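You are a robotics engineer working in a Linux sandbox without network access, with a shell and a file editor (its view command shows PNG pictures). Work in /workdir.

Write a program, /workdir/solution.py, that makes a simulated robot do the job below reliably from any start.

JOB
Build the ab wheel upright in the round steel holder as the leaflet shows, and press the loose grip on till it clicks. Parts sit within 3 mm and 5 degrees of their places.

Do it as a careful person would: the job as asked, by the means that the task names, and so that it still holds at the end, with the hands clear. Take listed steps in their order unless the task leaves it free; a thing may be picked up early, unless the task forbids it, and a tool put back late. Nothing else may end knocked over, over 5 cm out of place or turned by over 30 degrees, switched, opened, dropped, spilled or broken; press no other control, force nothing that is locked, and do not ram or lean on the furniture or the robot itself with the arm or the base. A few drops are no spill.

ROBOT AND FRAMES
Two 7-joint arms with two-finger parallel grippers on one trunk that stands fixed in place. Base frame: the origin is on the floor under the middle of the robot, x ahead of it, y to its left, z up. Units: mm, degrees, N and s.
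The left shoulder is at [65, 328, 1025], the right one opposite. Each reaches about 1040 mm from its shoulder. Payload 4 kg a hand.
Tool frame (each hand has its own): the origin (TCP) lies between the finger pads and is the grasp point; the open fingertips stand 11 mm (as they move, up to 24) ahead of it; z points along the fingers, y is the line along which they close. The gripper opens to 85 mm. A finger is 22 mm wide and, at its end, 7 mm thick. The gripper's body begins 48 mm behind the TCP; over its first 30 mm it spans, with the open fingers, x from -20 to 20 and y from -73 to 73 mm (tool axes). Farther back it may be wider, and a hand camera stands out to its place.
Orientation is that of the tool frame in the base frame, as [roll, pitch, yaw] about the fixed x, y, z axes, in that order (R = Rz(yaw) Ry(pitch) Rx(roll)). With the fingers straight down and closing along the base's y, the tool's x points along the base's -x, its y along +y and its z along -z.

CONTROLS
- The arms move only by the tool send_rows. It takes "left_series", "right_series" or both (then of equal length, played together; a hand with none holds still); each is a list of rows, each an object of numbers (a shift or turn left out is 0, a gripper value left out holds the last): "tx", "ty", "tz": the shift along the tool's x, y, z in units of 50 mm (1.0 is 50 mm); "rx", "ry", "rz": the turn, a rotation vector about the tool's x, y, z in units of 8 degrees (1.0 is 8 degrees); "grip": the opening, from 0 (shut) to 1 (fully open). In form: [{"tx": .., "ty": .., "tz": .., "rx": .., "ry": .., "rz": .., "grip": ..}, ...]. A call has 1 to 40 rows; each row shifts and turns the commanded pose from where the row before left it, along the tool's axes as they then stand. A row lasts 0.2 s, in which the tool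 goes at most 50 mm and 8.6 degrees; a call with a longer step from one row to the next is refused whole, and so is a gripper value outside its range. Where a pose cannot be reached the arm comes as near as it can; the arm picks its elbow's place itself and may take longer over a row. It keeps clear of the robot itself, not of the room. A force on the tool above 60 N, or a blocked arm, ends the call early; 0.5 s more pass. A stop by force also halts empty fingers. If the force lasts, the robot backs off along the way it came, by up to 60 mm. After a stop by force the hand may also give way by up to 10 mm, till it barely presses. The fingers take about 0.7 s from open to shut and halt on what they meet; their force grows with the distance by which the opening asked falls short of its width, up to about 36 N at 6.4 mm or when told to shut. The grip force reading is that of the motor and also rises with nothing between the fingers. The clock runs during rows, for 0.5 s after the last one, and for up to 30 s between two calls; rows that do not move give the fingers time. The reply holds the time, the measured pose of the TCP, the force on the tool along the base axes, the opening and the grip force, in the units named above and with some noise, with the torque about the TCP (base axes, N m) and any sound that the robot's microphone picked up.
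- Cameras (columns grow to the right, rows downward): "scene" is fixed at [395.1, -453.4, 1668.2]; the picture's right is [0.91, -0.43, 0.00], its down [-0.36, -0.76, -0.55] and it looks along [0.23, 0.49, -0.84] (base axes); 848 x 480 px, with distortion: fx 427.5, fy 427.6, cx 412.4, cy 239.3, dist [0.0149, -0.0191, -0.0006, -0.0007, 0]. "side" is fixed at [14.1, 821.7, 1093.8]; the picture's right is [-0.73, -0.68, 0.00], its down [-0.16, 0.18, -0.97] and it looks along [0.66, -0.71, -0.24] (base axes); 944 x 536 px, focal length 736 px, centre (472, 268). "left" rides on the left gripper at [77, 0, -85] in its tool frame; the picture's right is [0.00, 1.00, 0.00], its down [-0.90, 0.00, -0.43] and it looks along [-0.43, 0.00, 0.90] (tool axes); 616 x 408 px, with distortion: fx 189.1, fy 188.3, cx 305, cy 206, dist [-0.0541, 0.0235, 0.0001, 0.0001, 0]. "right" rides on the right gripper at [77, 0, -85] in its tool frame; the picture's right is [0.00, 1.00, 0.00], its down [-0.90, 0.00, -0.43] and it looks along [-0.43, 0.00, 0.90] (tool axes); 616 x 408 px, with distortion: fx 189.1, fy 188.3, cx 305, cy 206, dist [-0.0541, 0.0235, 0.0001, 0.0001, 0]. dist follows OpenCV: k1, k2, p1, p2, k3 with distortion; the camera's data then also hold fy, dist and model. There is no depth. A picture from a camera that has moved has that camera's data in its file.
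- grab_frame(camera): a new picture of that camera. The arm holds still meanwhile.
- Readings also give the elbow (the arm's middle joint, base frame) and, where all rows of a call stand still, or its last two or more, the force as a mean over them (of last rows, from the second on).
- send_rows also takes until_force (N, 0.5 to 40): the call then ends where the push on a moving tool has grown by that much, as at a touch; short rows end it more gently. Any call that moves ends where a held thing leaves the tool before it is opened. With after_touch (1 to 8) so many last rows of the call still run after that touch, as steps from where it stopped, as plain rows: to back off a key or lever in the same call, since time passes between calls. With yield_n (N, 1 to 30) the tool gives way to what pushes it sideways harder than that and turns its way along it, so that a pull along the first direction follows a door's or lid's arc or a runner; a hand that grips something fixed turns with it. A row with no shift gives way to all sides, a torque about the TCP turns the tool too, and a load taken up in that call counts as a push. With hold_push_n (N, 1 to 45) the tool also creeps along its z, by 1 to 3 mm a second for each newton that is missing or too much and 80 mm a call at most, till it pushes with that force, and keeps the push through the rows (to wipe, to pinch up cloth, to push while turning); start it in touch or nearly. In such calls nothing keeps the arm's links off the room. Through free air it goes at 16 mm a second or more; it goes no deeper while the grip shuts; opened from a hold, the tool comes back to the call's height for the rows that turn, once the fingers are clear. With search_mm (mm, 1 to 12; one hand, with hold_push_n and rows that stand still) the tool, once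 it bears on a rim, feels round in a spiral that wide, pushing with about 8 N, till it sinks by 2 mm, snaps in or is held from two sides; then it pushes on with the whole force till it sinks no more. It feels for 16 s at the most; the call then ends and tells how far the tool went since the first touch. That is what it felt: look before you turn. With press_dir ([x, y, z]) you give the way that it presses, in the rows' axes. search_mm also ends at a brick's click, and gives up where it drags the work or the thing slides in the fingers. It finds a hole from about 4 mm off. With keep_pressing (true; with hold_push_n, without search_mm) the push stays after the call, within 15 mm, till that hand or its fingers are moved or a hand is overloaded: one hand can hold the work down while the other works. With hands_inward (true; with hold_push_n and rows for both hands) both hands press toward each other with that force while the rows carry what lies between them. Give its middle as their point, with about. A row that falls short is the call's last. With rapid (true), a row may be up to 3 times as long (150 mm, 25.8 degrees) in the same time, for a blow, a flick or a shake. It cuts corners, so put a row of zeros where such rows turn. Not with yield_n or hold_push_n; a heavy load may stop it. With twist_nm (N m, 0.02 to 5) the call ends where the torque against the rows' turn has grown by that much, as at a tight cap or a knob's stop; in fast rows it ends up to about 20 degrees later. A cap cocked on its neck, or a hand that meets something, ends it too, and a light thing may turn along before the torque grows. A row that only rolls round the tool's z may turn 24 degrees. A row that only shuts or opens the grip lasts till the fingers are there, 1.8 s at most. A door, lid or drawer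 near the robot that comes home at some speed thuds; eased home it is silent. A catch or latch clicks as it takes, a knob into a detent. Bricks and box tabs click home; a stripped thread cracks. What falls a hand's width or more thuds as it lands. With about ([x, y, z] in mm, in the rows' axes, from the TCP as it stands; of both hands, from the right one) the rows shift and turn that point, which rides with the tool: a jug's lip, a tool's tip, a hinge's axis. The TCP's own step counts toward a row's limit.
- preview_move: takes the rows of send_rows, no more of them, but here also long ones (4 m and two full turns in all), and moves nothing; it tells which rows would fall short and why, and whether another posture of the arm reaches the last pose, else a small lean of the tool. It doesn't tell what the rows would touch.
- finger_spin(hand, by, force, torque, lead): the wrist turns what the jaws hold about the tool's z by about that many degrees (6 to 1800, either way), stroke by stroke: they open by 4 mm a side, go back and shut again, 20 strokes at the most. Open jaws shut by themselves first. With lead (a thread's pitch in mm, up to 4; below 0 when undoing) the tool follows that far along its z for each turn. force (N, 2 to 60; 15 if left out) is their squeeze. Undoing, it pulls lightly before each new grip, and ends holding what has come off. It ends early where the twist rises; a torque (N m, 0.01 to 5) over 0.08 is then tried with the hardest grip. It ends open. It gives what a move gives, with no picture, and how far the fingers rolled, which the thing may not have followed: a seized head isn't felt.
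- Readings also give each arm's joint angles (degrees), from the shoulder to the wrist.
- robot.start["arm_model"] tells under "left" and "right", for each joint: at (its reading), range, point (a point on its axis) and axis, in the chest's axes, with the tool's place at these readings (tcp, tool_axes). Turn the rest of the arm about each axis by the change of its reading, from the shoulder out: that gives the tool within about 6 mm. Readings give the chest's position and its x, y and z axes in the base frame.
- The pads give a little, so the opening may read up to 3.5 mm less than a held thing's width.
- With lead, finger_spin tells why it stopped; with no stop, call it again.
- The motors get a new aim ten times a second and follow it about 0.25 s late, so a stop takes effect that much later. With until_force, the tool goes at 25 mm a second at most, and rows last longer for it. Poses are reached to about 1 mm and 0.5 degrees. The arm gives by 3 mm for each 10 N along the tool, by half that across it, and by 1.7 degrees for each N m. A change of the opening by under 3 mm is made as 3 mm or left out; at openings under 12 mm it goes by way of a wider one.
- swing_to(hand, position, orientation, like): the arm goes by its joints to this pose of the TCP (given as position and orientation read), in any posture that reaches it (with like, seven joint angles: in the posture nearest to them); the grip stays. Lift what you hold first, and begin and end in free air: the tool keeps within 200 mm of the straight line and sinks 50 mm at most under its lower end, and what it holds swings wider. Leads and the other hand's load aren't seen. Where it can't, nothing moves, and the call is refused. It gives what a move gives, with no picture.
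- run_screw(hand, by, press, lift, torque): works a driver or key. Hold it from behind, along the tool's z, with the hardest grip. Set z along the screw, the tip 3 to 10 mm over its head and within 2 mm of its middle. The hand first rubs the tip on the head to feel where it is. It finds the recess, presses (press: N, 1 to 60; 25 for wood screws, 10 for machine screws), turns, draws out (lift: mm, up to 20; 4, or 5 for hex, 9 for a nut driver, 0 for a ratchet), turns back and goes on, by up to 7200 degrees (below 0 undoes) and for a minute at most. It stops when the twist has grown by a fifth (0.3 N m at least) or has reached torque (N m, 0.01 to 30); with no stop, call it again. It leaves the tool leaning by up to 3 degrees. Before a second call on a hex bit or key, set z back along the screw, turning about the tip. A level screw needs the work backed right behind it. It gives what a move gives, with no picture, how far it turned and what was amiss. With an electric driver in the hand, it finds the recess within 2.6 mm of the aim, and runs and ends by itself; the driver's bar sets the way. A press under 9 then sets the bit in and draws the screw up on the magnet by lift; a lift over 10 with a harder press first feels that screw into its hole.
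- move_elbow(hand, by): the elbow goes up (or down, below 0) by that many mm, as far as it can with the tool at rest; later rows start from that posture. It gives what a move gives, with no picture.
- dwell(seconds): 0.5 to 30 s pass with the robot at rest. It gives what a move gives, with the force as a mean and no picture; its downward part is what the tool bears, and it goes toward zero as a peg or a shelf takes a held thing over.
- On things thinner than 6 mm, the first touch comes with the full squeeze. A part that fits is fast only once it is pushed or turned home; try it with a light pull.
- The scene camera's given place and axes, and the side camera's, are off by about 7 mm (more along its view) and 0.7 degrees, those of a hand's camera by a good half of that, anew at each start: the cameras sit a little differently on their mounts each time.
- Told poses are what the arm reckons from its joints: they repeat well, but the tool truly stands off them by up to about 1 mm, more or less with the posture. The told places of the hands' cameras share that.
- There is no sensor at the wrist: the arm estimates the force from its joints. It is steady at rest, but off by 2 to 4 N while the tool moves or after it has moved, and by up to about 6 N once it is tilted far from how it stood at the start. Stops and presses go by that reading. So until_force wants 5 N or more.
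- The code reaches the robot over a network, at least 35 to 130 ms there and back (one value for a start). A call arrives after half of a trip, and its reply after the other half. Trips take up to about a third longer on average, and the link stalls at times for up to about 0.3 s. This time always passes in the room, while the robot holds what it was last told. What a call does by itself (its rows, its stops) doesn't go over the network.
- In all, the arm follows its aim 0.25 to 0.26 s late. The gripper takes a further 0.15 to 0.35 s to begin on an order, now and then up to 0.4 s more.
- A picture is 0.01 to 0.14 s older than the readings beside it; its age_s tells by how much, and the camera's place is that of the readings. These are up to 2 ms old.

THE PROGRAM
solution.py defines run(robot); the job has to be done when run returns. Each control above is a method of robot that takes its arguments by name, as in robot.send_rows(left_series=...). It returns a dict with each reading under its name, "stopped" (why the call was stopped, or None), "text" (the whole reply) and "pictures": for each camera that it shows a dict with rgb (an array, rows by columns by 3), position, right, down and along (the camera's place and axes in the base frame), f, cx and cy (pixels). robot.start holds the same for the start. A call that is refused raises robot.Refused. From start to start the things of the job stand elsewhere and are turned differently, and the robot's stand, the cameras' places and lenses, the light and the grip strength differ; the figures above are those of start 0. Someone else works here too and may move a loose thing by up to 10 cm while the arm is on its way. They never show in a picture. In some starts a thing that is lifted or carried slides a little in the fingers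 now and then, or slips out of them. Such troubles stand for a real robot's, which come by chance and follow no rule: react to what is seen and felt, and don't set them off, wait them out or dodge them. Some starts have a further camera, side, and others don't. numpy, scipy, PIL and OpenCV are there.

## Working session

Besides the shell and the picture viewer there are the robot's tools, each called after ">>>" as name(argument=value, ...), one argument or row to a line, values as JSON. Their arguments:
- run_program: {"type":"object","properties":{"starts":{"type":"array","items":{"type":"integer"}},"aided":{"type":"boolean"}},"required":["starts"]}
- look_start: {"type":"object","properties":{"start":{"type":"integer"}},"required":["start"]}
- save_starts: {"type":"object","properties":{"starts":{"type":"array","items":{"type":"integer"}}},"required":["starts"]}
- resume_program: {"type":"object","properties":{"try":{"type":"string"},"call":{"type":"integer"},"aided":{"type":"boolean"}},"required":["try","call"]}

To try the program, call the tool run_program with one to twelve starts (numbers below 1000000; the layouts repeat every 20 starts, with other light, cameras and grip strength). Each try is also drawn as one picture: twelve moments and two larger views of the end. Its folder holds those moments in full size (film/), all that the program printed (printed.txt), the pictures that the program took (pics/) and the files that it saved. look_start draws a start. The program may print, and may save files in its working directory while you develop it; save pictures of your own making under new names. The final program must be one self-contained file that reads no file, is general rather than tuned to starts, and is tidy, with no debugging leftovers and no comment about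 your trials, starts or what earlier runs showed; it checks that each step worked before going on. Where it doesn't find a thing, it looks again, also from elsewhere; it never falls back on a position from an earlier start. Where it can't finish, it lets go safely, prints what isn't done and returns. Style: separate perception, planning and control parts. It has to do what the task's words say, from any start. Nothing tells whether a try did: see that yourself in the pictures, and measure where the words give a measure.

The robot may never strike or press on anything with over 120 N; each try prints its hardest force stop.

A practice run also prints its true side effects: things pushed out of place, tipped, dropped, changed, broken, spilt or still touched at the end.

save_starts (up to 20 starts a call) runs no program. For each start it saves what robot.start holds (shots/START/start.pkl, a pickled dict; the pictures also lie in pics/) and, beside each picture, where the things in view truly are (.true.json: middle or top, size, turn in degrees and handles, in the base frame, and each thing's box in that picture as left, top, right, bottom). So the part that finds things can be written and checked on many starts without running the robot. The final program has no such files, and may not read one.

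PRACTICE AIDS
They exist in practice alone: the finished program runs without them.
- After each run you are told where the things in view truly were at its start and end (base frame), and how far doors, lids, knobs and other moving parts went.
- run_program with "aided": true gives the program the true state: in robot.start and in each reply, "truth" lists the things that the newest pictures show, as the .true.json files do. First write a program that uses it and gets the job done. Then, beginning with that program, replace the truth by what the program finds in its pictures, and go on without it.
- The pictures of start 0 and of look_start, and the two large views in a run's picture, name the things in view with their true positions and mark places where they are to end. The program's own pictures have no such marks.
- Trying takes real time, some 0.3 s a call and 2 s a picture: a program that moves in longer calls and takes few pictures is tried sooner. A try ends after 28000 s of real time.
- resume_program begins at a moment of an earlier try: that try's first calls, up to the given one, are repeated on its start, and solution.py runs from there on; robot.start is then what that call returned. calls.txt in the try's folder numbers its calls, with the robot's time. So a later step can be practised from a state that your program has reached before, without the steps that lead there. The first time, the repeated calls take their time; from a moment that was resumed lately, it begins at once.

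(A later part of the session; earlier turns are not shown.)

```bash
cd /workdir; cat > tools_dump.py <<'E'
import pickle,json,sys,glob
for s in sys.argv[1:]:
    d=pickle.load(open(f'shots/{s}/start.pkl','rb'))
    print('== start',s,list(d['pictures']),d['left_position'],d['right_position'],d['chest position'])
    seen={}
    for f in glob.glob(f'shots/{s}/pics/*.true.json'):
        for t in json.load(open(f))['things']:
            seen[(t['name'],tuple(t['centre']))]=t
    for k in sorted(seen):
        t=seen[k]; print('   ',t['name'],t['centre'],t['size'],t['yaw'],t['tilt'],t['foot_top_z'], {a:b for a,b in t.items() if a not in('name','centre','size','yaw','tilt','foot_top_z','box')})
E
python3 tools_dump.py $(seq 0 19)
```

```text
== start 0 ['scene', 'right', 'left', 'side'] [442.8, 385.0, 1089.2] [375.5, -27.6, 1033.9] [0.1, 0.1, 1025.0]
    ab wheel axle [652.0, 384.0, 789.0] [42.0, 42.0, 243.0] 0.0 90 [768.0, 811.0] {}
    collar [565.0, 481.0, 771.0] [36.0, 34.0, 14.0] -90.0 0 [764.0, 778.0] {}
    collar [571.0, -253.0, 771.0] [36.0, 34.0, 14.0] -90.0 0 [764.0, 778.0] {}
    left ab wheel parts tray [565.0, 385.0, 774.0] [280.0, 250.0, 28.0] -90.0 0 [760.0, 788.0] {}
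    loose foam grip [491.0, -253.0, 814.0] [42.0, 40.0, 101.0] -90.0 0 [764.0, 865.0] {}
    right ab wheel parts tray [571.0, -161.0, 772.0] [280.0, 250.0, 24.0] -90.0 0 [760.0, 784.0] {}
    spacer [485.0, 479.0, 771.0] [48.0, 46.0, 14.0] -90.0 0 [764.0, 778.0] {}
    spoked wheel [527.0, 345.0, 777.0] [156.0, 156.0, 26.0] -90.0 0 [764.0, 790.0] {}
    spoked wheel [533.0, -116.0, 777.0] [156.0, 156.0, 26.0] -90.0 0 [764.0, 790.0] {}
    steel axle holder [584.0, 102.0, 791.0] [132.0, 132.0, 62.0] -100.0 0 [760.0, 822.0] {}
== start 1 ['scene', 'right', 'left', 'side'] [436.6, 382.4, 1084.0] [445.4, -113.6, 1100.7] [0.0, 0.1, 1024.6]
    ab wheel axle [702.0, 334.0, 789.0] [42.0, 42.0, 243.0] 0.0 90 [768.0, 811.0] {}
    collar [615.0, -307.0, 771.0] [36.0, 34.0, 14.0] -90.0 0 [764.0, 778.0] {}
    collar [615.0, 431.0, 771.0] [36.0, 34.0, 14.0] -90.0 0 [764.0, 778.0] {}
    left ab wheel parts tray [615.0, 335.0, 774.0] [280.0, 250.0, 28.0] -90.0 0 [760.0, 788.0] {}
    loose foam grip [535.0, -307.0, 814.0] [42.0, 40.0, 101.0] -90.0 0 [764.0, 865.0] {}
    right ab wheel parts tray [615.0, -215.0, 772.0] [280.0, 250.0, 24.0] -90.0 0 [760.0, 784.0] {}
    spacer [535.0, 429.0, 771.0] [48.0, 46.0, 14.0] -90.0 0 [764.0, 778.0] {}
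    spoked wheel [577.0, -170.0, 777.0] [156.0, 156.0, 26.0] -90.0 0 [764.0, 790.0] {}
    spoked wheel [577.0, 295.0, 777.0] [156.0, 156.0, 26.0] -90.0 0 [764.0, 790.0] {}
    steel axle holder [585.0, 54.0, 791.0] [132.0, 132.0, 62.0] -55.0 0 [760.0, 822.0] {}
== start 2 ['scene', 'right', 'left', 'side'] [425.8, 171.6, 1107.6] [507.1, -195.6, 1049.0] [0.0, 0.0, 1025.1]
    ab wheel axle [702.0, 234.0, 789.0] [42.0, 42.0, 243.0] 0.0 90 [768.0, 811.0] {}
    collar [599.0, -415.0, 771.0] [36.0, 34.0, 14.0] -99.0 0 [764.0, 778.0] {}
    collar [615.0, 331.0, 771.0] [36.0, 34.0, 14.0] -90.0 0 [764.0, 778.0] {}
    left ab wheel parts tray [615.0, 235.0, 774.0] [280.0, 250.0, 28.0] -90.0 0 [760.0, 788.0] {}
    loose foam grip [520.0, -402.0, 814.0] [42.0, 40.0, 101.0] -99.0 0 [764.0, 865.0] {}
    right ab wheel parts tray [613.0, -324.0, 772.0] [280.0, 250.0, 24.0] -99.0 0 [760.0, 784.0] {}
    spacer [535.0, 329.0, 771.0] [48.0, 46.0, 14.0] -90.0 0 [764.0, 778.0] {}
    spoked wheel [577.0, 195.0, 777.0] [156.0, 156.0, 26.0] -90.0 0 [764.0, 790.0] {}
    spoked wheel [583.0, -274.0, 777.0] [156.0, 156.0, 26.0] -99.0 0 [764.0, 790.0] {}
    steel axle holder [657.0, -13.0, 791.0] [132.0, 132.0, 62.0] 111.0 0 [760.0, 822.0] {}
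== start 3 ['scene', 'right', 'left', 'side'] [499.8, 213.5, 1009.2] [511.4, -182.4, 1012.3] [-0.0, -0.0, 1024.9]
    ab wheel axle [551.0, 180.0, 789.0] [42.0, 42.0, 243.0] -2.0 90 [768.0, 811.0] {}
    ab wheel leaflet [791.0, -166.0, 893.0] [420.0, 193.0, 265.0] -99.0 0 [760.0, 1025.0] {}
    collar [461.0, -458.0, 771.0] [36.0, 34.0, 14.0] -93.0 0 [764.0, 778.0] {}
    collar [468.0, 280.0, 771.0] [36.0, 34.0, 14.0] -92.0 0 [764.0, 778.0] {}
    left ab wheel parts tray [465.0, 184.0, 774.0] [280.0, 250.0, 28.0] -92.0 0 [760.0, 788.0] {}
    loose foam grip [381.0, -455.0, 814.0] [42.0, 40.0, 101.0] -93.0 0 [764.0, 865.0] {}
    right ab wheel parts tray [465.0, -366.0, 772.0] [280.0, 250.0, 24.0] -93.0 0 [760.0, 784.0] {}
    spacer [388.0, 281.0, 771.0] [48.0, 46.0, 14.0] -92.0 0 [764.0, 778.0] {}
    spoked wheel [425.0, 145.0, 777.0] [156.0, 156.0, 26.0] -92.0 0 [764.0, 790.0] {}
    spoked wheel [429.0, -320.0, 777.0] [156.0, 156.0, 26.0] -93.0 0 [764.0, 790.0] {}
    steel axle holder [466.0, -90.0, 791.0] [132.0, 132.0, 62.0] -136.0 0 [760.0, 822.0] {}
== start 4 ['scene', 'right', 'left', 'side'] [515.5, 357.1, 1030.0] [528.8, -126.7, 1019.1] [0.0, -0.0, 1024.7]
    ab wheel axle [602.0, 334.0, 789.0] [42.0, 42.0, 243.0] 0.0 90 [768.0, 811.0] {}
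    ab wheel leaflet [852.0, -68.0, 893.0] [420.0, 193.0, 265.0] -91.0 0 [760.0, 1025.0] {}
    collar [514.0, -306.0, 771.0] [36.0, 34.0, 14.0] -93.0 0 [764.0, 778.0] {}
    collar [515.0, 431.0, 771.0] [36.0, 34.0, 14.0] -90.0 0 [764.0, 778.0] {}
    left ab wheel parts tray [515.0, 335.0, 774.0] [280.0, 250.0, 28.0] -90.0 0 [760.0, 788.0] {}
    loose foam grip [434.0, -302.0, 814.0] [42.0, 40.0, 101.0] -93.0 0 [764.0, 865.0] {}
    right ab wheel parts tray [518.0, -214.0, 772.0] [280.0, 250.0, 24.0] -93.0 0 [760.0, 784.0] {}
    spacer [435.0, 429.0, 771.0] [48.0, 46.0, 14.0] -90.0 0 [764.0, 778.0] {}
    spoked wheel [477.0, 295.0, 777.0] [156.0, 156.0, 26.0] -90.0 0 [764.0, 790.0] {}
    spoked wheel [483.0, -167.0, 777.0] [156.0, 156.0, 26.0] -93.0 0 [764.0, 790.0] {}
    steel axle holder [502.0, 25.0, 791.0] [132.0, 132.0, 62.0] 180.0 0 [760.0, 822.0] {}
== start 5 ['scene', 'right', 'left', 'side'] [448.3, 307.9, 1047.8] [445.7, -114.1, 1038.9] [-0.1, -0.2, 1024.6]
    ab wheel axle [564.0, 271.0, 789.0] [42.0, 42.0, 243.0] -2.0 90 [768.0, 811.0] {}
    ab wheel leaflet [792.0, -121.0, 893.0] [420.0, 193.0, 265.0] -101.0 0 [760.0, 1025.0] {}
    collar [459.0, -364.0, 771.0] [36.0, 34.0, 14.0] -93.0 0 [764.0, 778.0] {}
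    collar [482.0, 371.0, 771.0] [36.0, 34.0, 14.0] -92.0 0 [764.0, 778.0] {}
    left ab wheel parts tray [478.0, 275.0, 774.0] [280.0, 250.0, 28.0] -92.0 0 [760.0, 788.0] {}
    loose foam grip [379.0, -360.0, 814.0] [42.0, 40.0, 101.0] -93.0 0 [764.0, 865.0] {}
    right ab wheel parts tray [464.0, -272.0, 772.0] [280.0, 250.0, 24.0] -93.0 0 [760.0, 784.0] {}
    spacer [402.0, 373.0, 771.0] [48.0, 46.0, 14.0] -92.0 0 [764.0, 778.0] {}
    spoked wheel [428.0, -225.0, 777.0] [156.0, 156.0, 26.0] -93.0 0 [764.0, 790.0] {}
    spoked wheel [438.0, 237.0, 777.0] [156.0, 156.0, 26.0] -92.0 0 [764.0, 790.0] {}
    steel axle holder [433.0, 30.0, 791.0] [132.0, 132.0, 62.0] 110.0 0 [760.0, 822.0] {}
== start 6 ['scene', 'right', 'left', 'side'] [499.5, 292.7, 1029.5] [443.0, -123.0, 1113.0] [-0.3, 0.0, 1024.8]
    ab wheel axle [555.0, 232.0, 789.0] [42.0, 42.0, 243.0] -1.0 90 [768.0, 811.0] {}
    collar [464.0, -416.0, 771.0] [36.0, 34.0, 14.0] -94.0 0 [764.0, 778.0] {}
    collar [470.0, 330.0, 771.0] [36.0, 34.0, 14.0] -91.0 0 [764.0, 778.0] {}
    left ab wheel parts tray [469.0, 234.0, 774.0] [280.0, 250.0, 28.0] -91.0 0 [760.0, 788.0] {}
    loose foam grip [384.0, -411.0, 814.0] [42.0, 40.0, 101.0] -94.0 0 [764.0, 865.0] {}
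    right ab wheel parts tray [470.0, -324.0, 772.0] [280.0, 250.0, 24.0] -94.0 0 [760.0, 784.0] {}
    spacer [390.0, 329.0, 771.0] [48.0, 46.0, 14.0] -91.0 0 [764.0, 778.0] {}
    spoked wheel [430.0, 194.0, 777.0] [156.0, 156.0, 26.0] -91.0 0 [764.0, 790.0] {}
    spoked wheel [435.0, -277.0, 777.0] [156.0, 156.0, 26.0] -94.0 0 [764.0, 790.0] {}
    steel axle holder [453.0, -40.0, 791.0] [132.0, 132.0, 62.0] -94.0 0 [760.0, 822.0] {}
== start 7 ['scene', 'right', 'left', 'side'] [461.2, 287.2, 1023.0] [426.9, -169.4, 1099.2] [0.0, 0.0, 1024.6]
    ab wheel axle [561.0, 224.0, 789.0] [42.0, 42.0, 243.0] -3.0 90 [768.0, 811.0] {}
    ab wheel leaflet [759.0, -93.0, 893.0] [420.0, 193.0, 265.0] -85.0 0 [760.0, 1025.0] {}
    collar [452.0, -414.0, 771.0] [36.0, 34.0, 14.0] -94.0 0 [764.0, 778.0] {}
    collar [479.0, 325.0, 771.0] [36.0, 34.0, 14.0] -93.0 0 [764.0, 778.0] {}
    left ab wheel parts tray [474.0, 229.0, 774.0] [280.0, 250.0, 28.0] -93.0 0 [760.0, 788.0] {}
    loose foam grip [372.0, -408.0, 814.0] [42.0, 40.0, 101.0] -94.0 0 [764.0, 865.0] {}
    right ab wheel parts tray [459.0, -322.0, 772.0] [280.0, 250.0, 24.0] -94.0 0 [760.0, 784.0] {}
    spacer [399.0, 327.0, 771.0] [48.0, 46.0, 14.0] -93.0 0 [764.0, 778.0] {}
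    spoked wheel [424.0, -275.0, 777.0] [156.0, 156.0, 26.0] -94.0 0 [764.0, 790.0] {}
    spoked wheel [434.0, 191.0, 777.0] [156.0, 156.0, 26.0] -93.0 0 [764.0, 790.0] {}
    steel axle holder [463.0, -19.0, 791.0] [132.0, 132.0, 62.0] 71.0 0 [760.0, 822.0] {}
== start 8 ['scene', 'right', 'left', 'side'] [467.4, 278.0, 1084.0] [488.4, -238.6, 1019.2] [-0.1, 0.1, 1024.8]
    ab wheel axle [701.0, 235.0, 789.0] [42.0, 42.0, 243.0] 0.0 90 [768.0, 811.0] {}
    collar [611.0, -412.0, 771.0] [36.0, 34.0, 14.0] -89.0 0 [764.0, 778.0] {}
    collar [615.0, 331.0, 771.0] [36.0, 34.0, 14.0] -90.0 0 [764.0, 778.0] {}
    left ab wheel parts tray [615.0, 235.0, 774.0] [280.0, 250.0, 28.0] -90.0 0 [760.0, 788.0] {}
    loose foam grip [531.0, -413.0, 814.0] [42.0, 40.0, 101.0] -89.0 0 [764.0, 865.0] {}
    right ab wheel parts tray [610.0, -320.0, 772.0] [280.0, 250.0, 24.0] -89.0 0 [760.0, 784.0] {}
    spacer [535.0, 329.0, 771.0] [48.0, 46.0, 14.0] -90.0 0 [764.0, 778.0] {}
    spoked wheel [571.0, -275.0, 777.0] [156.0, 156.0, 26.0] -89.0 0 [764.0, 790.0] {}
    spoked wheel [577.0, 195.0, 777.0] [156.0, 156.0, 26.0] -90.0 0 [764.0, 790.0] {}
    steel axle holder [652.0, -63.0, 791.0] [132.0, 132.0, 62.0] -123.0 0 [760.0, 822.0] {}
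== start 9 ['scene', 'right', 'left', 'side'] [486.2, 395.7, 1032.3] [444.9, -116.3, 1097.1] [-0.0, -0.1, 1024.9]
    ab wheel axle [652.0, 334.0, 789.0] [42.0, 42.0, 243.0] 0.0 90 [768.0, 811.0] {}
    collar [565.0, -307.0, 771.0] [36.0, 34.0, 14.0] -90.0 0 [764.0, 778.0] {}
    collar [565.0, 431.0, 771.0] [36.0, 34.0, 14.0] -90.0 0 [764.0, 778.0] {}
    left ab wheel parts tray [565.0, 335.0, 774.0] [280.0, 250.0, 28.0] -90.0 0 [760.0, 788.0] {}
    loose foam grip [485.0, -307.0, 814.0] [42.0, 40.0, 101.0] -90.0 0 [764.0, 865.0] {}
    right ab wheel parts tray [565.0, -215.0, 772.0] [280.0, 250.0, 24.0] -90.0 0 [760.0, 784.0] {}
    spacer [485.0, 429.0, 771.0] [48.0, 46.0, 14.0] -90.0 0 [764.0, 778.0] {}
    spoked wheel [527.0, -170.0, 777.0] [156.0, 156.0, 26.0] -90.0 0 [764.0, 790.0] {}
    spoked wheel [527.0, 295.0, 777.0] [156.0, 156.0, 26.0] -90.0 0 [764.0, 790.0] {}
    steel axle holder [599.0, 58.0, 791.0] [132.0, 132.0, 62.0] 98.0 0 [760.0, 822.0] {}
== start 10 ['scene', 'right', 'left', 'side'] [424.9, 176.2, 1081.0] [433.8, -153.3, 1106.7] [-0.0, -0.1, 1024.8]
    ab wheel axle [557.0, 236.0, 789.0] [42.0, 42.0, 243.0] 1.0 90 [768.0, 811.0] {}
    collar [468.0, 331.0, 771.0] [36.0, 34.0, 14.0] -89.0 0 [764.0, 778.0] {}
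    collar [489.0, -404.0, 771.0] [36.0, 34.0, 14.0] -78.0 0 [764.0, 778.0] {}
    left ab wheel parts tray [470.0, 235.0, 774.0] [280.0, 250.0, 28.0] -89.0 0 [760.0, 788.0] {}
    loose foam grip [411.0, -421.0, 814.0] [42.0, 40.0, 101.0] -78.0 0 [764.0, 865.0] {}
    right ab wheel parts tray [470.0, -314.0, 772.0] [280.0, 250.0, 24.0] -78.0 0 [760.0, 784.0] {}
    spacer [388.0, 327.0, 771.0] [48.0, 46.0, 14.0] -89.0 0 [764.0, 778.0] {}
    spoked wheel [433.0, 194.0, 777.0] [156.0, 156.0, 26.0] -89.0 0 [764.0, 790.0] {}
    spoked wheel [457.0, -268.0, 777.0] [156.0, 156.0, 26.0] 99.0 0 [764.0, 790.0] {}
    steel axle holder [424.0, -35.0, 791.0] [132.0, 132.0, 62.0] -179.0 0 [760.0, 822.0] {}
== start 11 ['scene', 'right', 'left', 'side'] [455.7, 296.7, 1107.9] [422.2, -182.8, 1090.4] [-0.0, -0.1, 1024.9]
    ab wheel axle [502.0, 234.0, 789.0] [42.0, 42.0, 243.0] 0.0 90 [768.0, 811.0] {}
    ab wheel leaflet [732.0, -142.0, 893.0] [420.0, 193.0, 265.0] -110.0 0 [760.0, 1025.0] {}
    collar [411.0, -404.0, 771.0] [36.0, 34.0, 14.0] -92.0 0 [764.0, 778.0] {}
    collar [415.0, 331.0, 771.0] [36.0, 34.0, 14.0] -90.0 0 [764.0, 778.0] {}
    left ab wheel parts tray [415.0, 235.0, 774.0] [280.0, 250.0, 28.0] -90.0 0 [760.0, 788.0] {}
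    loose foam grip [331.0, -402.0, 814.0] [42.0, 40.0, 101.0] -92.0 0 [764.0, 865.0] {}
    right ab wheel parts tray [414.0, -312.0, 772.0] [280.0, 250.0, 24.0] -92.0 0 [760.0, 784.0] {}
    spacer [335.0, 329.0, 771.0] [48.0, 46.0, 14.0] -90.0 0 [764.0, 778.0] {}
    spoked wheel [377.0, -266.0, 777.0] [156.0, 156.0, 26.0] -92.0 0 [764.0, 790.0] {}
    spoked wheel [377.0, 195.0, 777.0] [156.0, 156.0, 26.0] -90.0 0 [764.0, 790.0] {}
    steel axle holder [447.0, -34.0, 791.0] [132.0, 132.0, 62.0] -58.0 0 [760.0, 822.0] {}
== start 12 ['scene', 'right', 'left', 'side'] [485.2, 244.3, 1075.3] [481.4, -252.4, 1018.6] [-0.0, 0.0, 1024.8]
    ab wheel axle [706.0, 173.0, 789.0] [42.0, 42.0, 243.0] -6.0 90 [768.0, 811.0] {}
    collar [604.0, -455.0, 771.0] [36.0, 34.0, 14.0] -93.0 0 [764.0, 778.0] {}
    collar [630.0, 278.0, 771.0] [36.0, 34.0, 14.0] -96.0 0 [764.0, 778.0] {}
    left ab wheel parts tray [620.0, 182.0, 774.0] [280.0, 250.0, 28.0] -96.0 0 [760.0, 788.0] {}
    loose foam grip [525.0, -451.0, 814.0] [42.0, 40.0, 101.0] -93.0 0 [764.0, 865.0] {}
    right ab wheel parts tray [610.0, -363.0, 772.0] [280.0, 250.0, 24.0] -93.0 0 [760.0, 784.0] {}
    spacer [550.0, 284.0, 771.0] [48.0, 46.0, 14.0] -96.0 0 [764.0, 778.0] {}
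    spoked wheel [574.0, -316.0, 777.0] [156.0, 156.0, 26.0] -93.0 0 [764.0, 790.0] {}
    spoked wheel [578.0, 147.0, 777.0] [156.0, 156.0, 26.0] -96.0 0 [764.0, 790.0] {}
    steel axle holder [611.0, -90.0, 791.0] [132.0, 132.0, 62.0] -66.0 0 [760.0, 822.0] {}
== start 13 ['scene', 'right', 'left', 'side'] [505.8, 370.0, 1014.3] [451.8, -86.0, 1089.6] [-0.1, -0.1, 1024.8]
    ab wheel axle [652.0, 334.0, 789.0] [42.0, 42.0, 243.0] 0.0 90 [768.0, 811.0] {}
    collar [565.0, -307.0, 771.0] [36.0, 34.0, 14.0] -90.0 0 [764.0, 778.0] {}
    collar [565.0, 431.0, 771.0] [36.0, 34.0, 14.0] -90.0 0 [764.0, 778.0] {}
    left ab wheel parts tray [565.0, 335.0, 774.0] [280.0, 250.0, 28.0] -90.0 0 [760.0, 788.0] {}
    loose foam grip [485.0, -307.0, 814.0] [42.0, 40.0, 101.0] -90.0 0 [764.0, 865.0] {}
    right ab wheel parts tray [565.0, -215.0, 772.0] [280.0, 250.0, 24.0] -90.0 0 [760.0, 784.0] {}
    spacer [485.0, 429.0, 771.0] [48.0, 46.0, 14.0] -90.0 0 [764.0, 778.0] {}
    spoked wheel [527.0, -170.0, 777.0] [156.0, 156.0, 26.0] -90.0 0 [764.0, 790.0] {}
    spoked wheel [527.0, 295.0, 777.0] [156.0, 156.0, 26.0] -90.0 0 [764.0, 790.0] {}
    steel axle holder [551.0, 81.0, 791.0] [132.0, 132.0, 62.0] 120.0 0 [760.0, 822.0] {}
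== start 14 ['scene', 'right', 'left', 'side'] [396.8, 232.5, 1102.5] [453.9, -72.0, 1035.6] [-0.1, 0.1, 1024.9]
    ab wheel axle [552.0, 284.0, 789.0] [42.0, 42.0, 243.0] 0.0 90 [768.0, 811.0] {}
    ab wheel leaflet [788.0, -83.0, 893.0] [420.0, 193.0, 265.0] -99.0 0 [760.0, 1025.0] {}
    collar [464.0, -353.0, 771.0] [36.0, 34.0, 14.0] -87.0 0 [764.0, 778.0] {}
    collar [465.0, 381.0, 771.0] [36.0, 34.0, 14.0] -90.0 0 [764.0, 778.0] {}
    left ab wheel parts tray [465.0, 285.0, 774.0] [280.0, 250.0, 28.0] -90.0 0 [760.0, 788.0] {}
    loose foam grip [384.0, -357.0, 814.0] [42.0, 40.0, 101.0] -87.0 0 [764.0, 865.0] {}
    right ab wheel parts tray [460.0, -261.0, 772.0] [280.0, 250.0, 24.0] -87.0 0 [760.0, 784.0] {}
    spacer [385.0, 379.0, 771.0] [48.0, 46.0, 14.0] -90.0 0 [764.0, 778.0] {}
    spoked wheel [420.0, -218.0, 777.0] [156.0, 156.0, 26.0] -87.0 0 [764.0, 790.0] {}
    spoked wheel [427.0, 245.0, 777.0] [156.0, 156.0, 26.0] -90.0 0 [764.0, 790.0] {}
    steel axle holder [517.0, 9.0, 791.0] [132.0, 132.0, 62.0] -45.0 0 [760.0, 822.0] {}
== start 15 ['scene', 'right', 'left', 'side'] [482.3, 249.7, 1024.6] [454.7, -70.9, 1068.4] [-0.1, -0.1, 1024.9]
    ab wheel axle [602.0, 284.0, 789.0] [42.0, 42.0, 243.0] 0.0 90 [768.0, 811.0] {}
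    ab wheel leaflet [824.0, -67.0, 893.0] [420.0, 193.0, 265.0] -84.0 0 [760.0, 1025.0] {}
    collar [510.0, -358.0, 771.0] [36.0, 34.0, 14.0] -89.0 0 [764.0, 778.0] {}
    collar [515.0, 381.0, 771.0] [36.0, 34.0, 14.0] -90.0 0 [764.0, 778.0] {}
    left ab wheel parts tray [515.0, 285.0, 774.0] [280.0, 250.0, 28.0] -90.0 0 [760.0, 788.0] {}
    loose foam grip [430.0, -359.0, 814.0] [42.0, 40.0, 101.0] -89.0 0 [764.0, 865.0] {}
    right ab wheel parts tray [509.0, -266.0, 772.0] [280.0, 250.0, 24.0] -89.0 0 [760.0, 784.0] {}
    spacer [435.0, 379.0, 771.0] [48.0, 46.0, 14.0] -90.0 0 [764.0, 778.0] {}
    spoked wheel [477.0, 245.0, 777.0] [156.0, 156.0, 26.0] -90.0 0 [764.0, 790.0] {}
    spoked wheel [519.0, -218.0, 777.0] [156.0, 156.0, 26.0] 105.0 0 [764.0, 790.0] {}
    steel axle holder [549.0, 29.0, 791.0] [132.0, 132.0, 62.0] 143.0 0 [760.0, 822.0] {}
== start 16 ['scene', 'right', 'left', 'side'] [479.3, 255.9, 1038.7] [449.7, -98.0, 1045.8] [-0.1, -0.1, 1024.7]
    ab wheel axle [552.0, 284.0, 789.0] [42.0, 42.0, 243.0] 0.0 90 [768.0, 811.0] {}
    ab wheel leaflet [823.0, -59.0, 893.0] [420.0, 193.0, 265.0] -109.0 0 [760.0, 1025.0] {}
    collar [460.0, -363.0, 771.0] [36.0, 34.0, 14.0] -93.0 0 [764.0, 778.0] {}
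    collar [465.0, 381.0, 771.0] [36.0, 34.0, 14.0] -90.0 0 [764.0, 778.0] {}
    left ab wheel parts tray [465.0, 285.0, 774.0] [280.0, 250.0, 28.0] -90.0 0 [760.0, 788.0] {}
    loose foam grip [380.0, -359.0, 814.0] [42.0, 40.0, 101.0] -93.0 0 [764.0, 865.0] {}
    right ab wheel parts tray [465.0, -272.0, 772.0] [280.0, 250.0, 24.0] -93.0 0 [760.0, 784.0] {}
    spacer [385.0, 379.0, 771.0] [48.0, 46.0, 14.0] -90.0 0 [764.0, 778.0] {}
    spoked wheel [427.0, 245.0, 777.0] [156.0, 156.0, 26.0] -90.0 0 [764.0, 790.0] {}
    spoked wheel [430.0, -224.0, 777.0] [156.0, 156.0, 26.0] -93.0 0 [764.0, 790.0] {}
    steel axle holder [463.0, -7.0, 791.0] [132.0, 132.0, 62.0] -122.0 0 [760.0, 822.0] {}
== start 17 ['scene', 'right', 'left', 'side'] [466.6, 279.2, 1077.3] [442.7, -121.4, 1070.1] [0.0, 0.1, 1024.9]
    ab wheel axle [602.0, 234.0, 789.0] [42.0, 42.0, 243.0] 0.0 90 [768.0, 811.0] {}
    collar [515.0, 331.0, 771.0] [36.0, 34.0, 14.0] -90.0 0 [764.0, 778.0] {}
    collar [528.0, -401.0, 771.0] [36.0, 34.0, 14.0] -85.0 0 [764.0, 778.0] {}
    left ab wheel parts tray [515.0, 235.0, 774.0] [280.0, 250.0, 28.0] -90.0 0 [760.0, 788.0] {}
    loose foam grip [448.0, -409.0, 814.0] [42.0, 40.0, 101.0] -85.0 0 [764.0, 865.0] {}
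    right ab wheel parts tray [519.0, -310.0, 772.0] [280.0, 250.0, 24.0] -85.0 0 [760.0, 784.0] {}
    spacer [435.0, 329.0, 771.0] [48.0, 46.0, 14.0] -90.0 0 [764.0, 778.0] {}
    spoked wheel [477.0, -268.0, 777.0] [156.0, 156.0, 26.0] -85.0 0 [764.0, 790.0] {}
    spoked wheel [477.0, 195.0, 777.0] [156.0, 156.0, 26.0] -90.0 0 [764.0, 790.0] {}
    steel axle holder [484.0, -40.0, 791.0] [132.0, 132.0, 62.0] 118.0 0 [760.0, 822.0] {}
== start 18 ['scene', 'right', 'left', 'side'] [492.4, 231.3, 1007.0] [431.3, -159.5, 1095.2] [0.1, -0.0, 1024.9]
    ab wheel axle [658.0, 165.0, 789.0] [42.0, 42.0, 243.0] -7.0 90 [768.0, 811.0] {}
    collar [568.0, -452.0, 771.0] [36.0, 34.0, 14.0] -87.0 0 [764.0, 778.0] {}
    collar [584.0, 271.0, 771.0] [36.0, 34.0, 14.0] -97.0 0 [764.0, 778.0] {}
    left ab wheel parts tray [573.0, 176.0, 774.0] [280.0, 250.0, 28.0] -97.0 0 [760.0, 788.0] {}
    loose foam grip [488.0, -456.0, 814.0] [42.0, 40.0, 101.0] -87.0 0 [764.0, 865.0] {}
    right ab wheel parts tray [563.0, -360.0, 772.0] [280.0, 250.0, 24.0] -87.0 0 [760.0, 784.0] {}
    spacer [504.0, 279.0, 771.0] [48.0, 46.0, 14.0] -97.0 0 [764.0, 778.0] {}
    spoked wheel [523.0, -317.0, 777.0] [156.0, 156.0, 26.0] -87.0 0 [764.0, 790.0] {}
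    spoked wheel [530.0, 141.0, 777.0] [156.0, 156.0, 26.0] -97.0 0 [764.0, 790.0] {}
    steel axle holder [614.0, -115.0, 791.0] [132.0, 132.0, 62.0] 100.0 0 [760.0, 822.0] {}
== start 19 ['scene', 'right', 'left', 'side'] [446.2, 372.4, 1110.3] [453.2, -76.5, 1080.4] [-0.0, 0.1, 1024.7]
    ab wheel axle [604.0, 326.0, 789.0] [42.0, 42.0, 243.0] -1.0 90 [768.0, 811.0] {}
    ab wheel leaflet [813.0, -2.0, 893.0] [420.0, 193.0, 265.0] -80.0 0 [760.0, 1025.0] {}
    collar [508.0, -313.0, 771.0] [36.0, 34.0, 14.0] -93.0 0 [764.0, 778.0] {}
    collar [519.0, 424.0, 771.0] [36.0, 34.0, 14.0] -91.0 0 [764.0, 778.0] {}
    left ab wheel parts tray [517.0, 328.0, 774.0] [280.0, 250.0, 28.0] -91.0 0 [760.0, 788.0] {}
    loose foam grip [428.0, -309.0, 814.0] [42.0, 40.0, 101.0] -93.0 0 [764.0, 865.0] {}
    right ab wheel parts tray [512.0, -221.0, 772.0] [280.0, 250.0, 24.0] -93.0 0 [760.0, 784.0] {}
    spacer [439.0, 424.0, 771.0] [48.0, 46.0, 14.0] -91.0 0 [764.0, 778.0] {}
    spoked wheel [476.0, -174.0, 777.0] [156.0, 156.0, 26.0] -93.0 0 [764.0, 790.0] {}
    spoked wheel [478.0, 289.0, 777.0] [156.0, 156.0, 26.0] -91.0 0 [764.0, 790.0] {}
    steel axle holder [523.0, 29.0, 791.0] [132.0, 132.0, 62.0] -76.0 0 [760.0, 822.0] {}
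```

```bash
cd /workdir; mkdir -p v; python3 -c "
import pickle,numpy as np
from PIL import Image
for g in range(0,20,4):
    ims=[pickle.load(open(f'shots/{s}/start.pkl','rb'))['pictures']['scene']['rgb'] for s in range(g,g+4)]
    Image.fromarray(np.vstack([np.hstack(ims[:2]),np.hstack(ims[2:])])).save(f'v/scene{g}.png')
"
```

```text
(no output)
```

View /workdir/v/scene0.png

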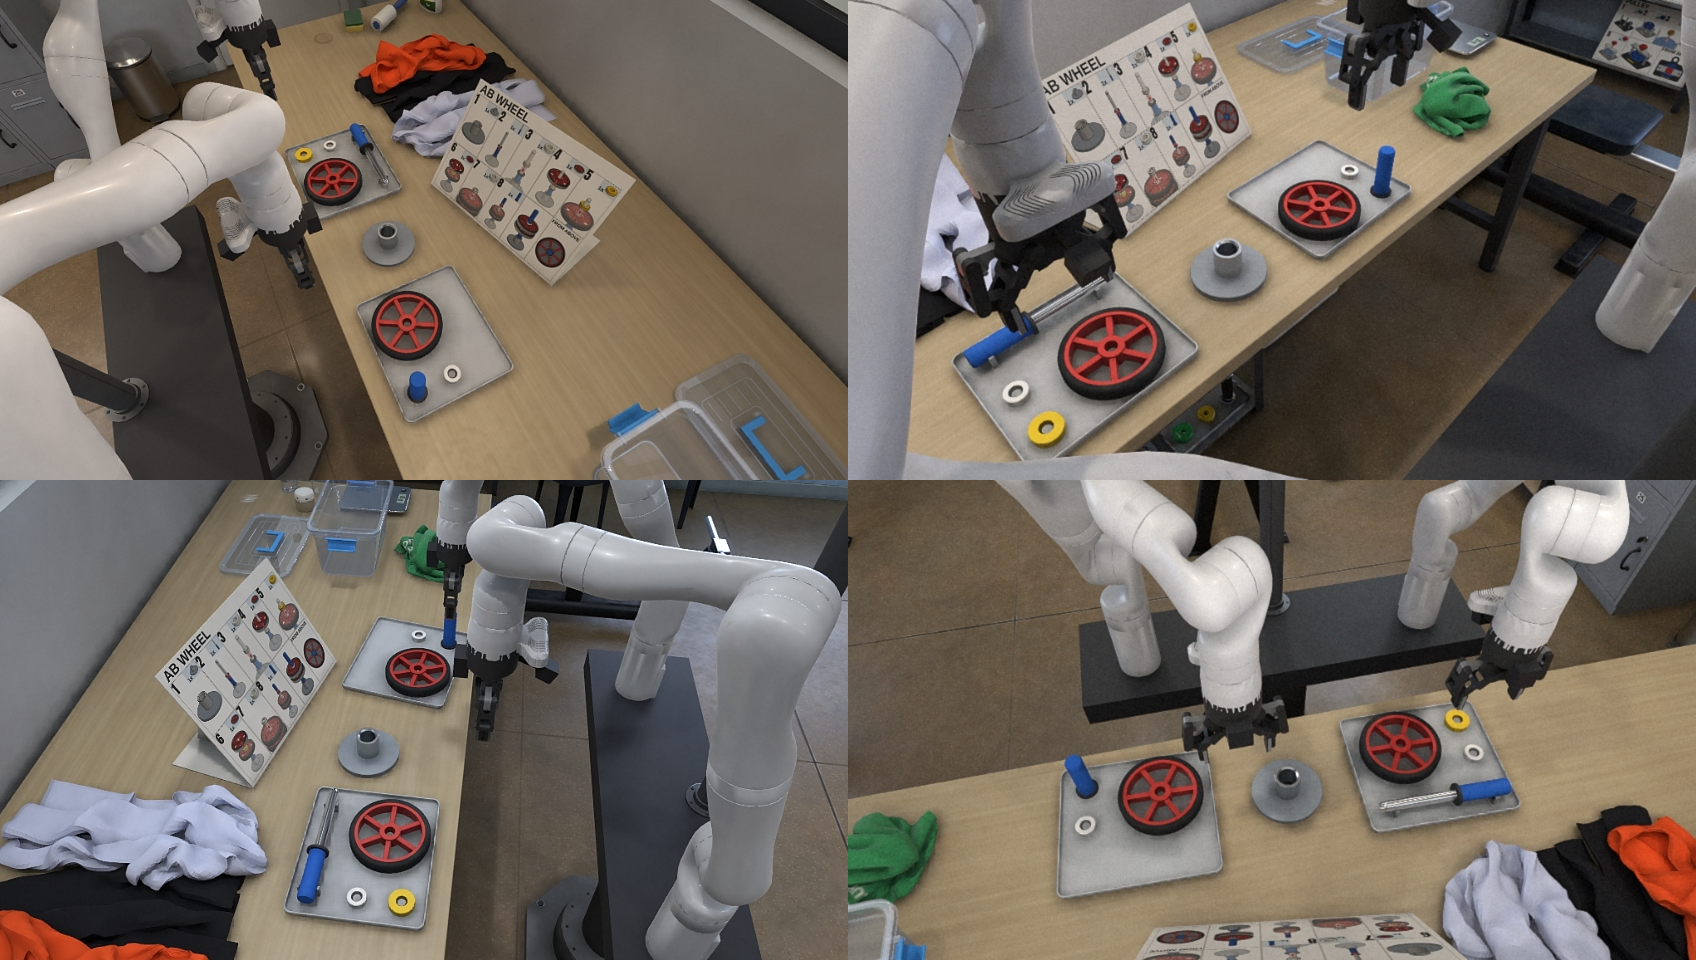

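View /workdir/v/scene4.png

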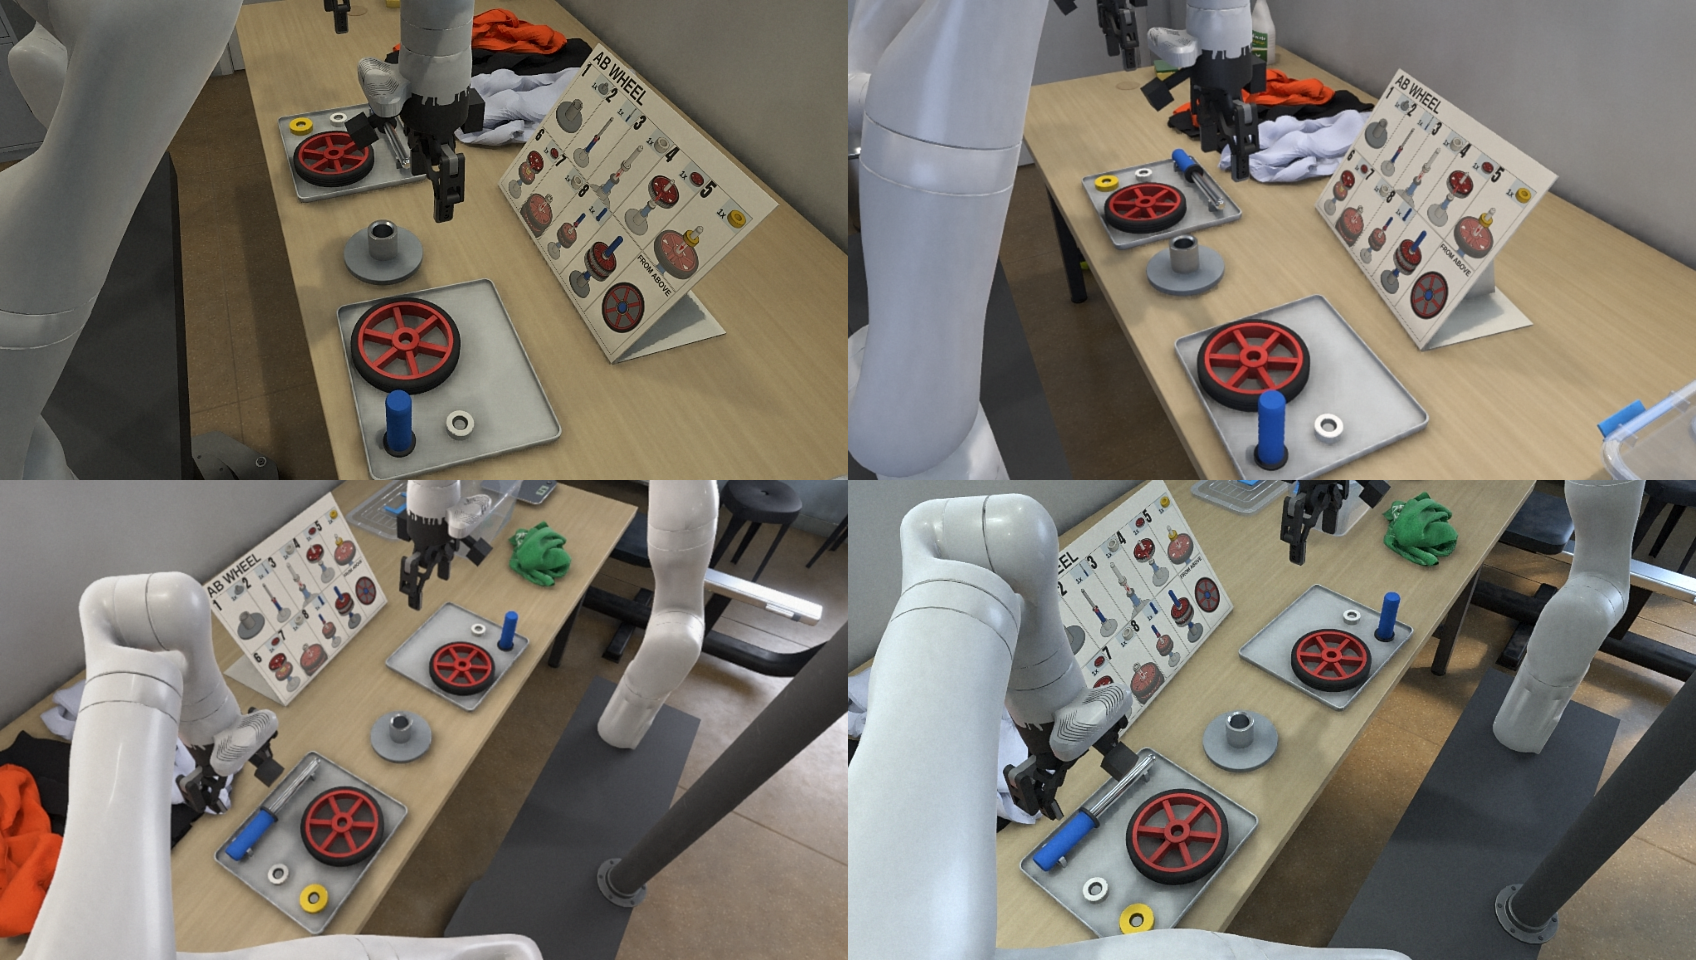

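```bash
cd /workdir; python3 -c "
import pickle,numpy as np
from PIL import Image
ims=[]
for s in range(20):
    im=Image.fromarray(pickle.load(open(f'shots/{s}/start.pkl','rb'))['pictures']['side']['rgb']); print(s,im.size)
    ims.append(np.array(im.resize((472,268))))
Image.fromarray(np.vstack([np.hstack(ims[i:i+4]) for i in range(0,20,4)])).save('v/sides.png')
"
```

```text
0 (944, 536)
1 (944, 536)
2 (944, 536)
3 (944, 536)
4 (944, 536)
5 (944, 536)
6 (944, 536)
7 (944, 536)
8 (944, 536)
9 (944, 536)
10 (944, 536)
11 (944, 536)
12 (944, 536)
13 (944, 536)
14 (944, 536)
15 (944, 536)
16 (944, 536)
17 (944, 536)
18 (944, 536)
19 (944, 536)
```

View /workdir/v/sides.png

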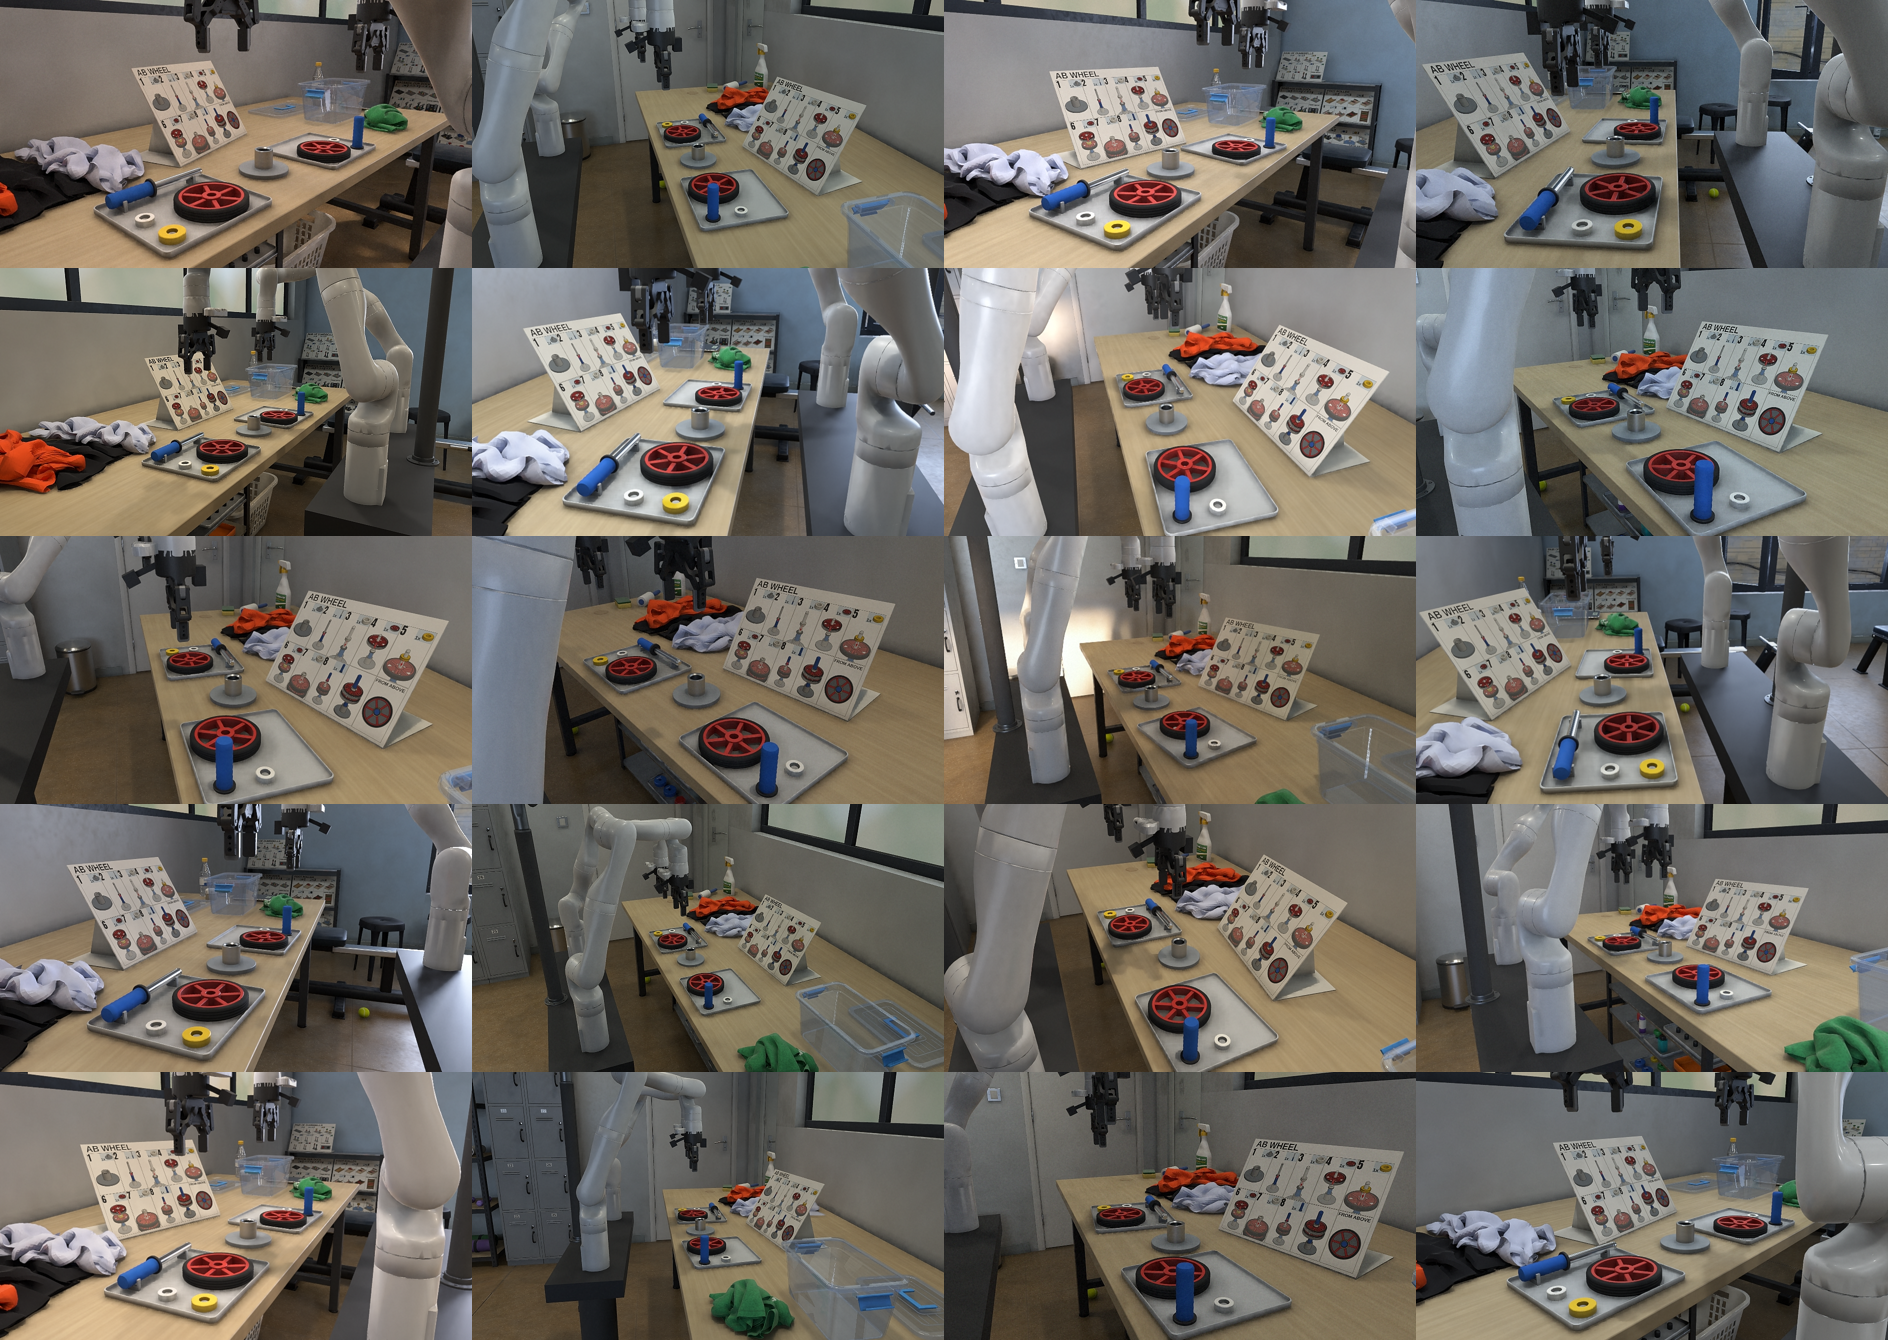

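```bash
cd /workdir; python3 -c "
import pickle,numpy as np
from PIL import Image
im=Image.fromarray(pickle.load(open(f'shots/18/start.pkl','rb'))['pictures']['side']['rgb']).crop((530,120,940,410)).resize((1640,1160),Image.LANCZOS).save('v/leaf18.png')
im=Image.fromarray(pickle.load(open(f'shots/9/start.pkl','rb'))['pictures']['side']['rgb']).crop((480,70,880,380)).resize((1600,1240),Image.LANCZOS).save('v/leaf9.png')
"
```

```text
(no output)
```

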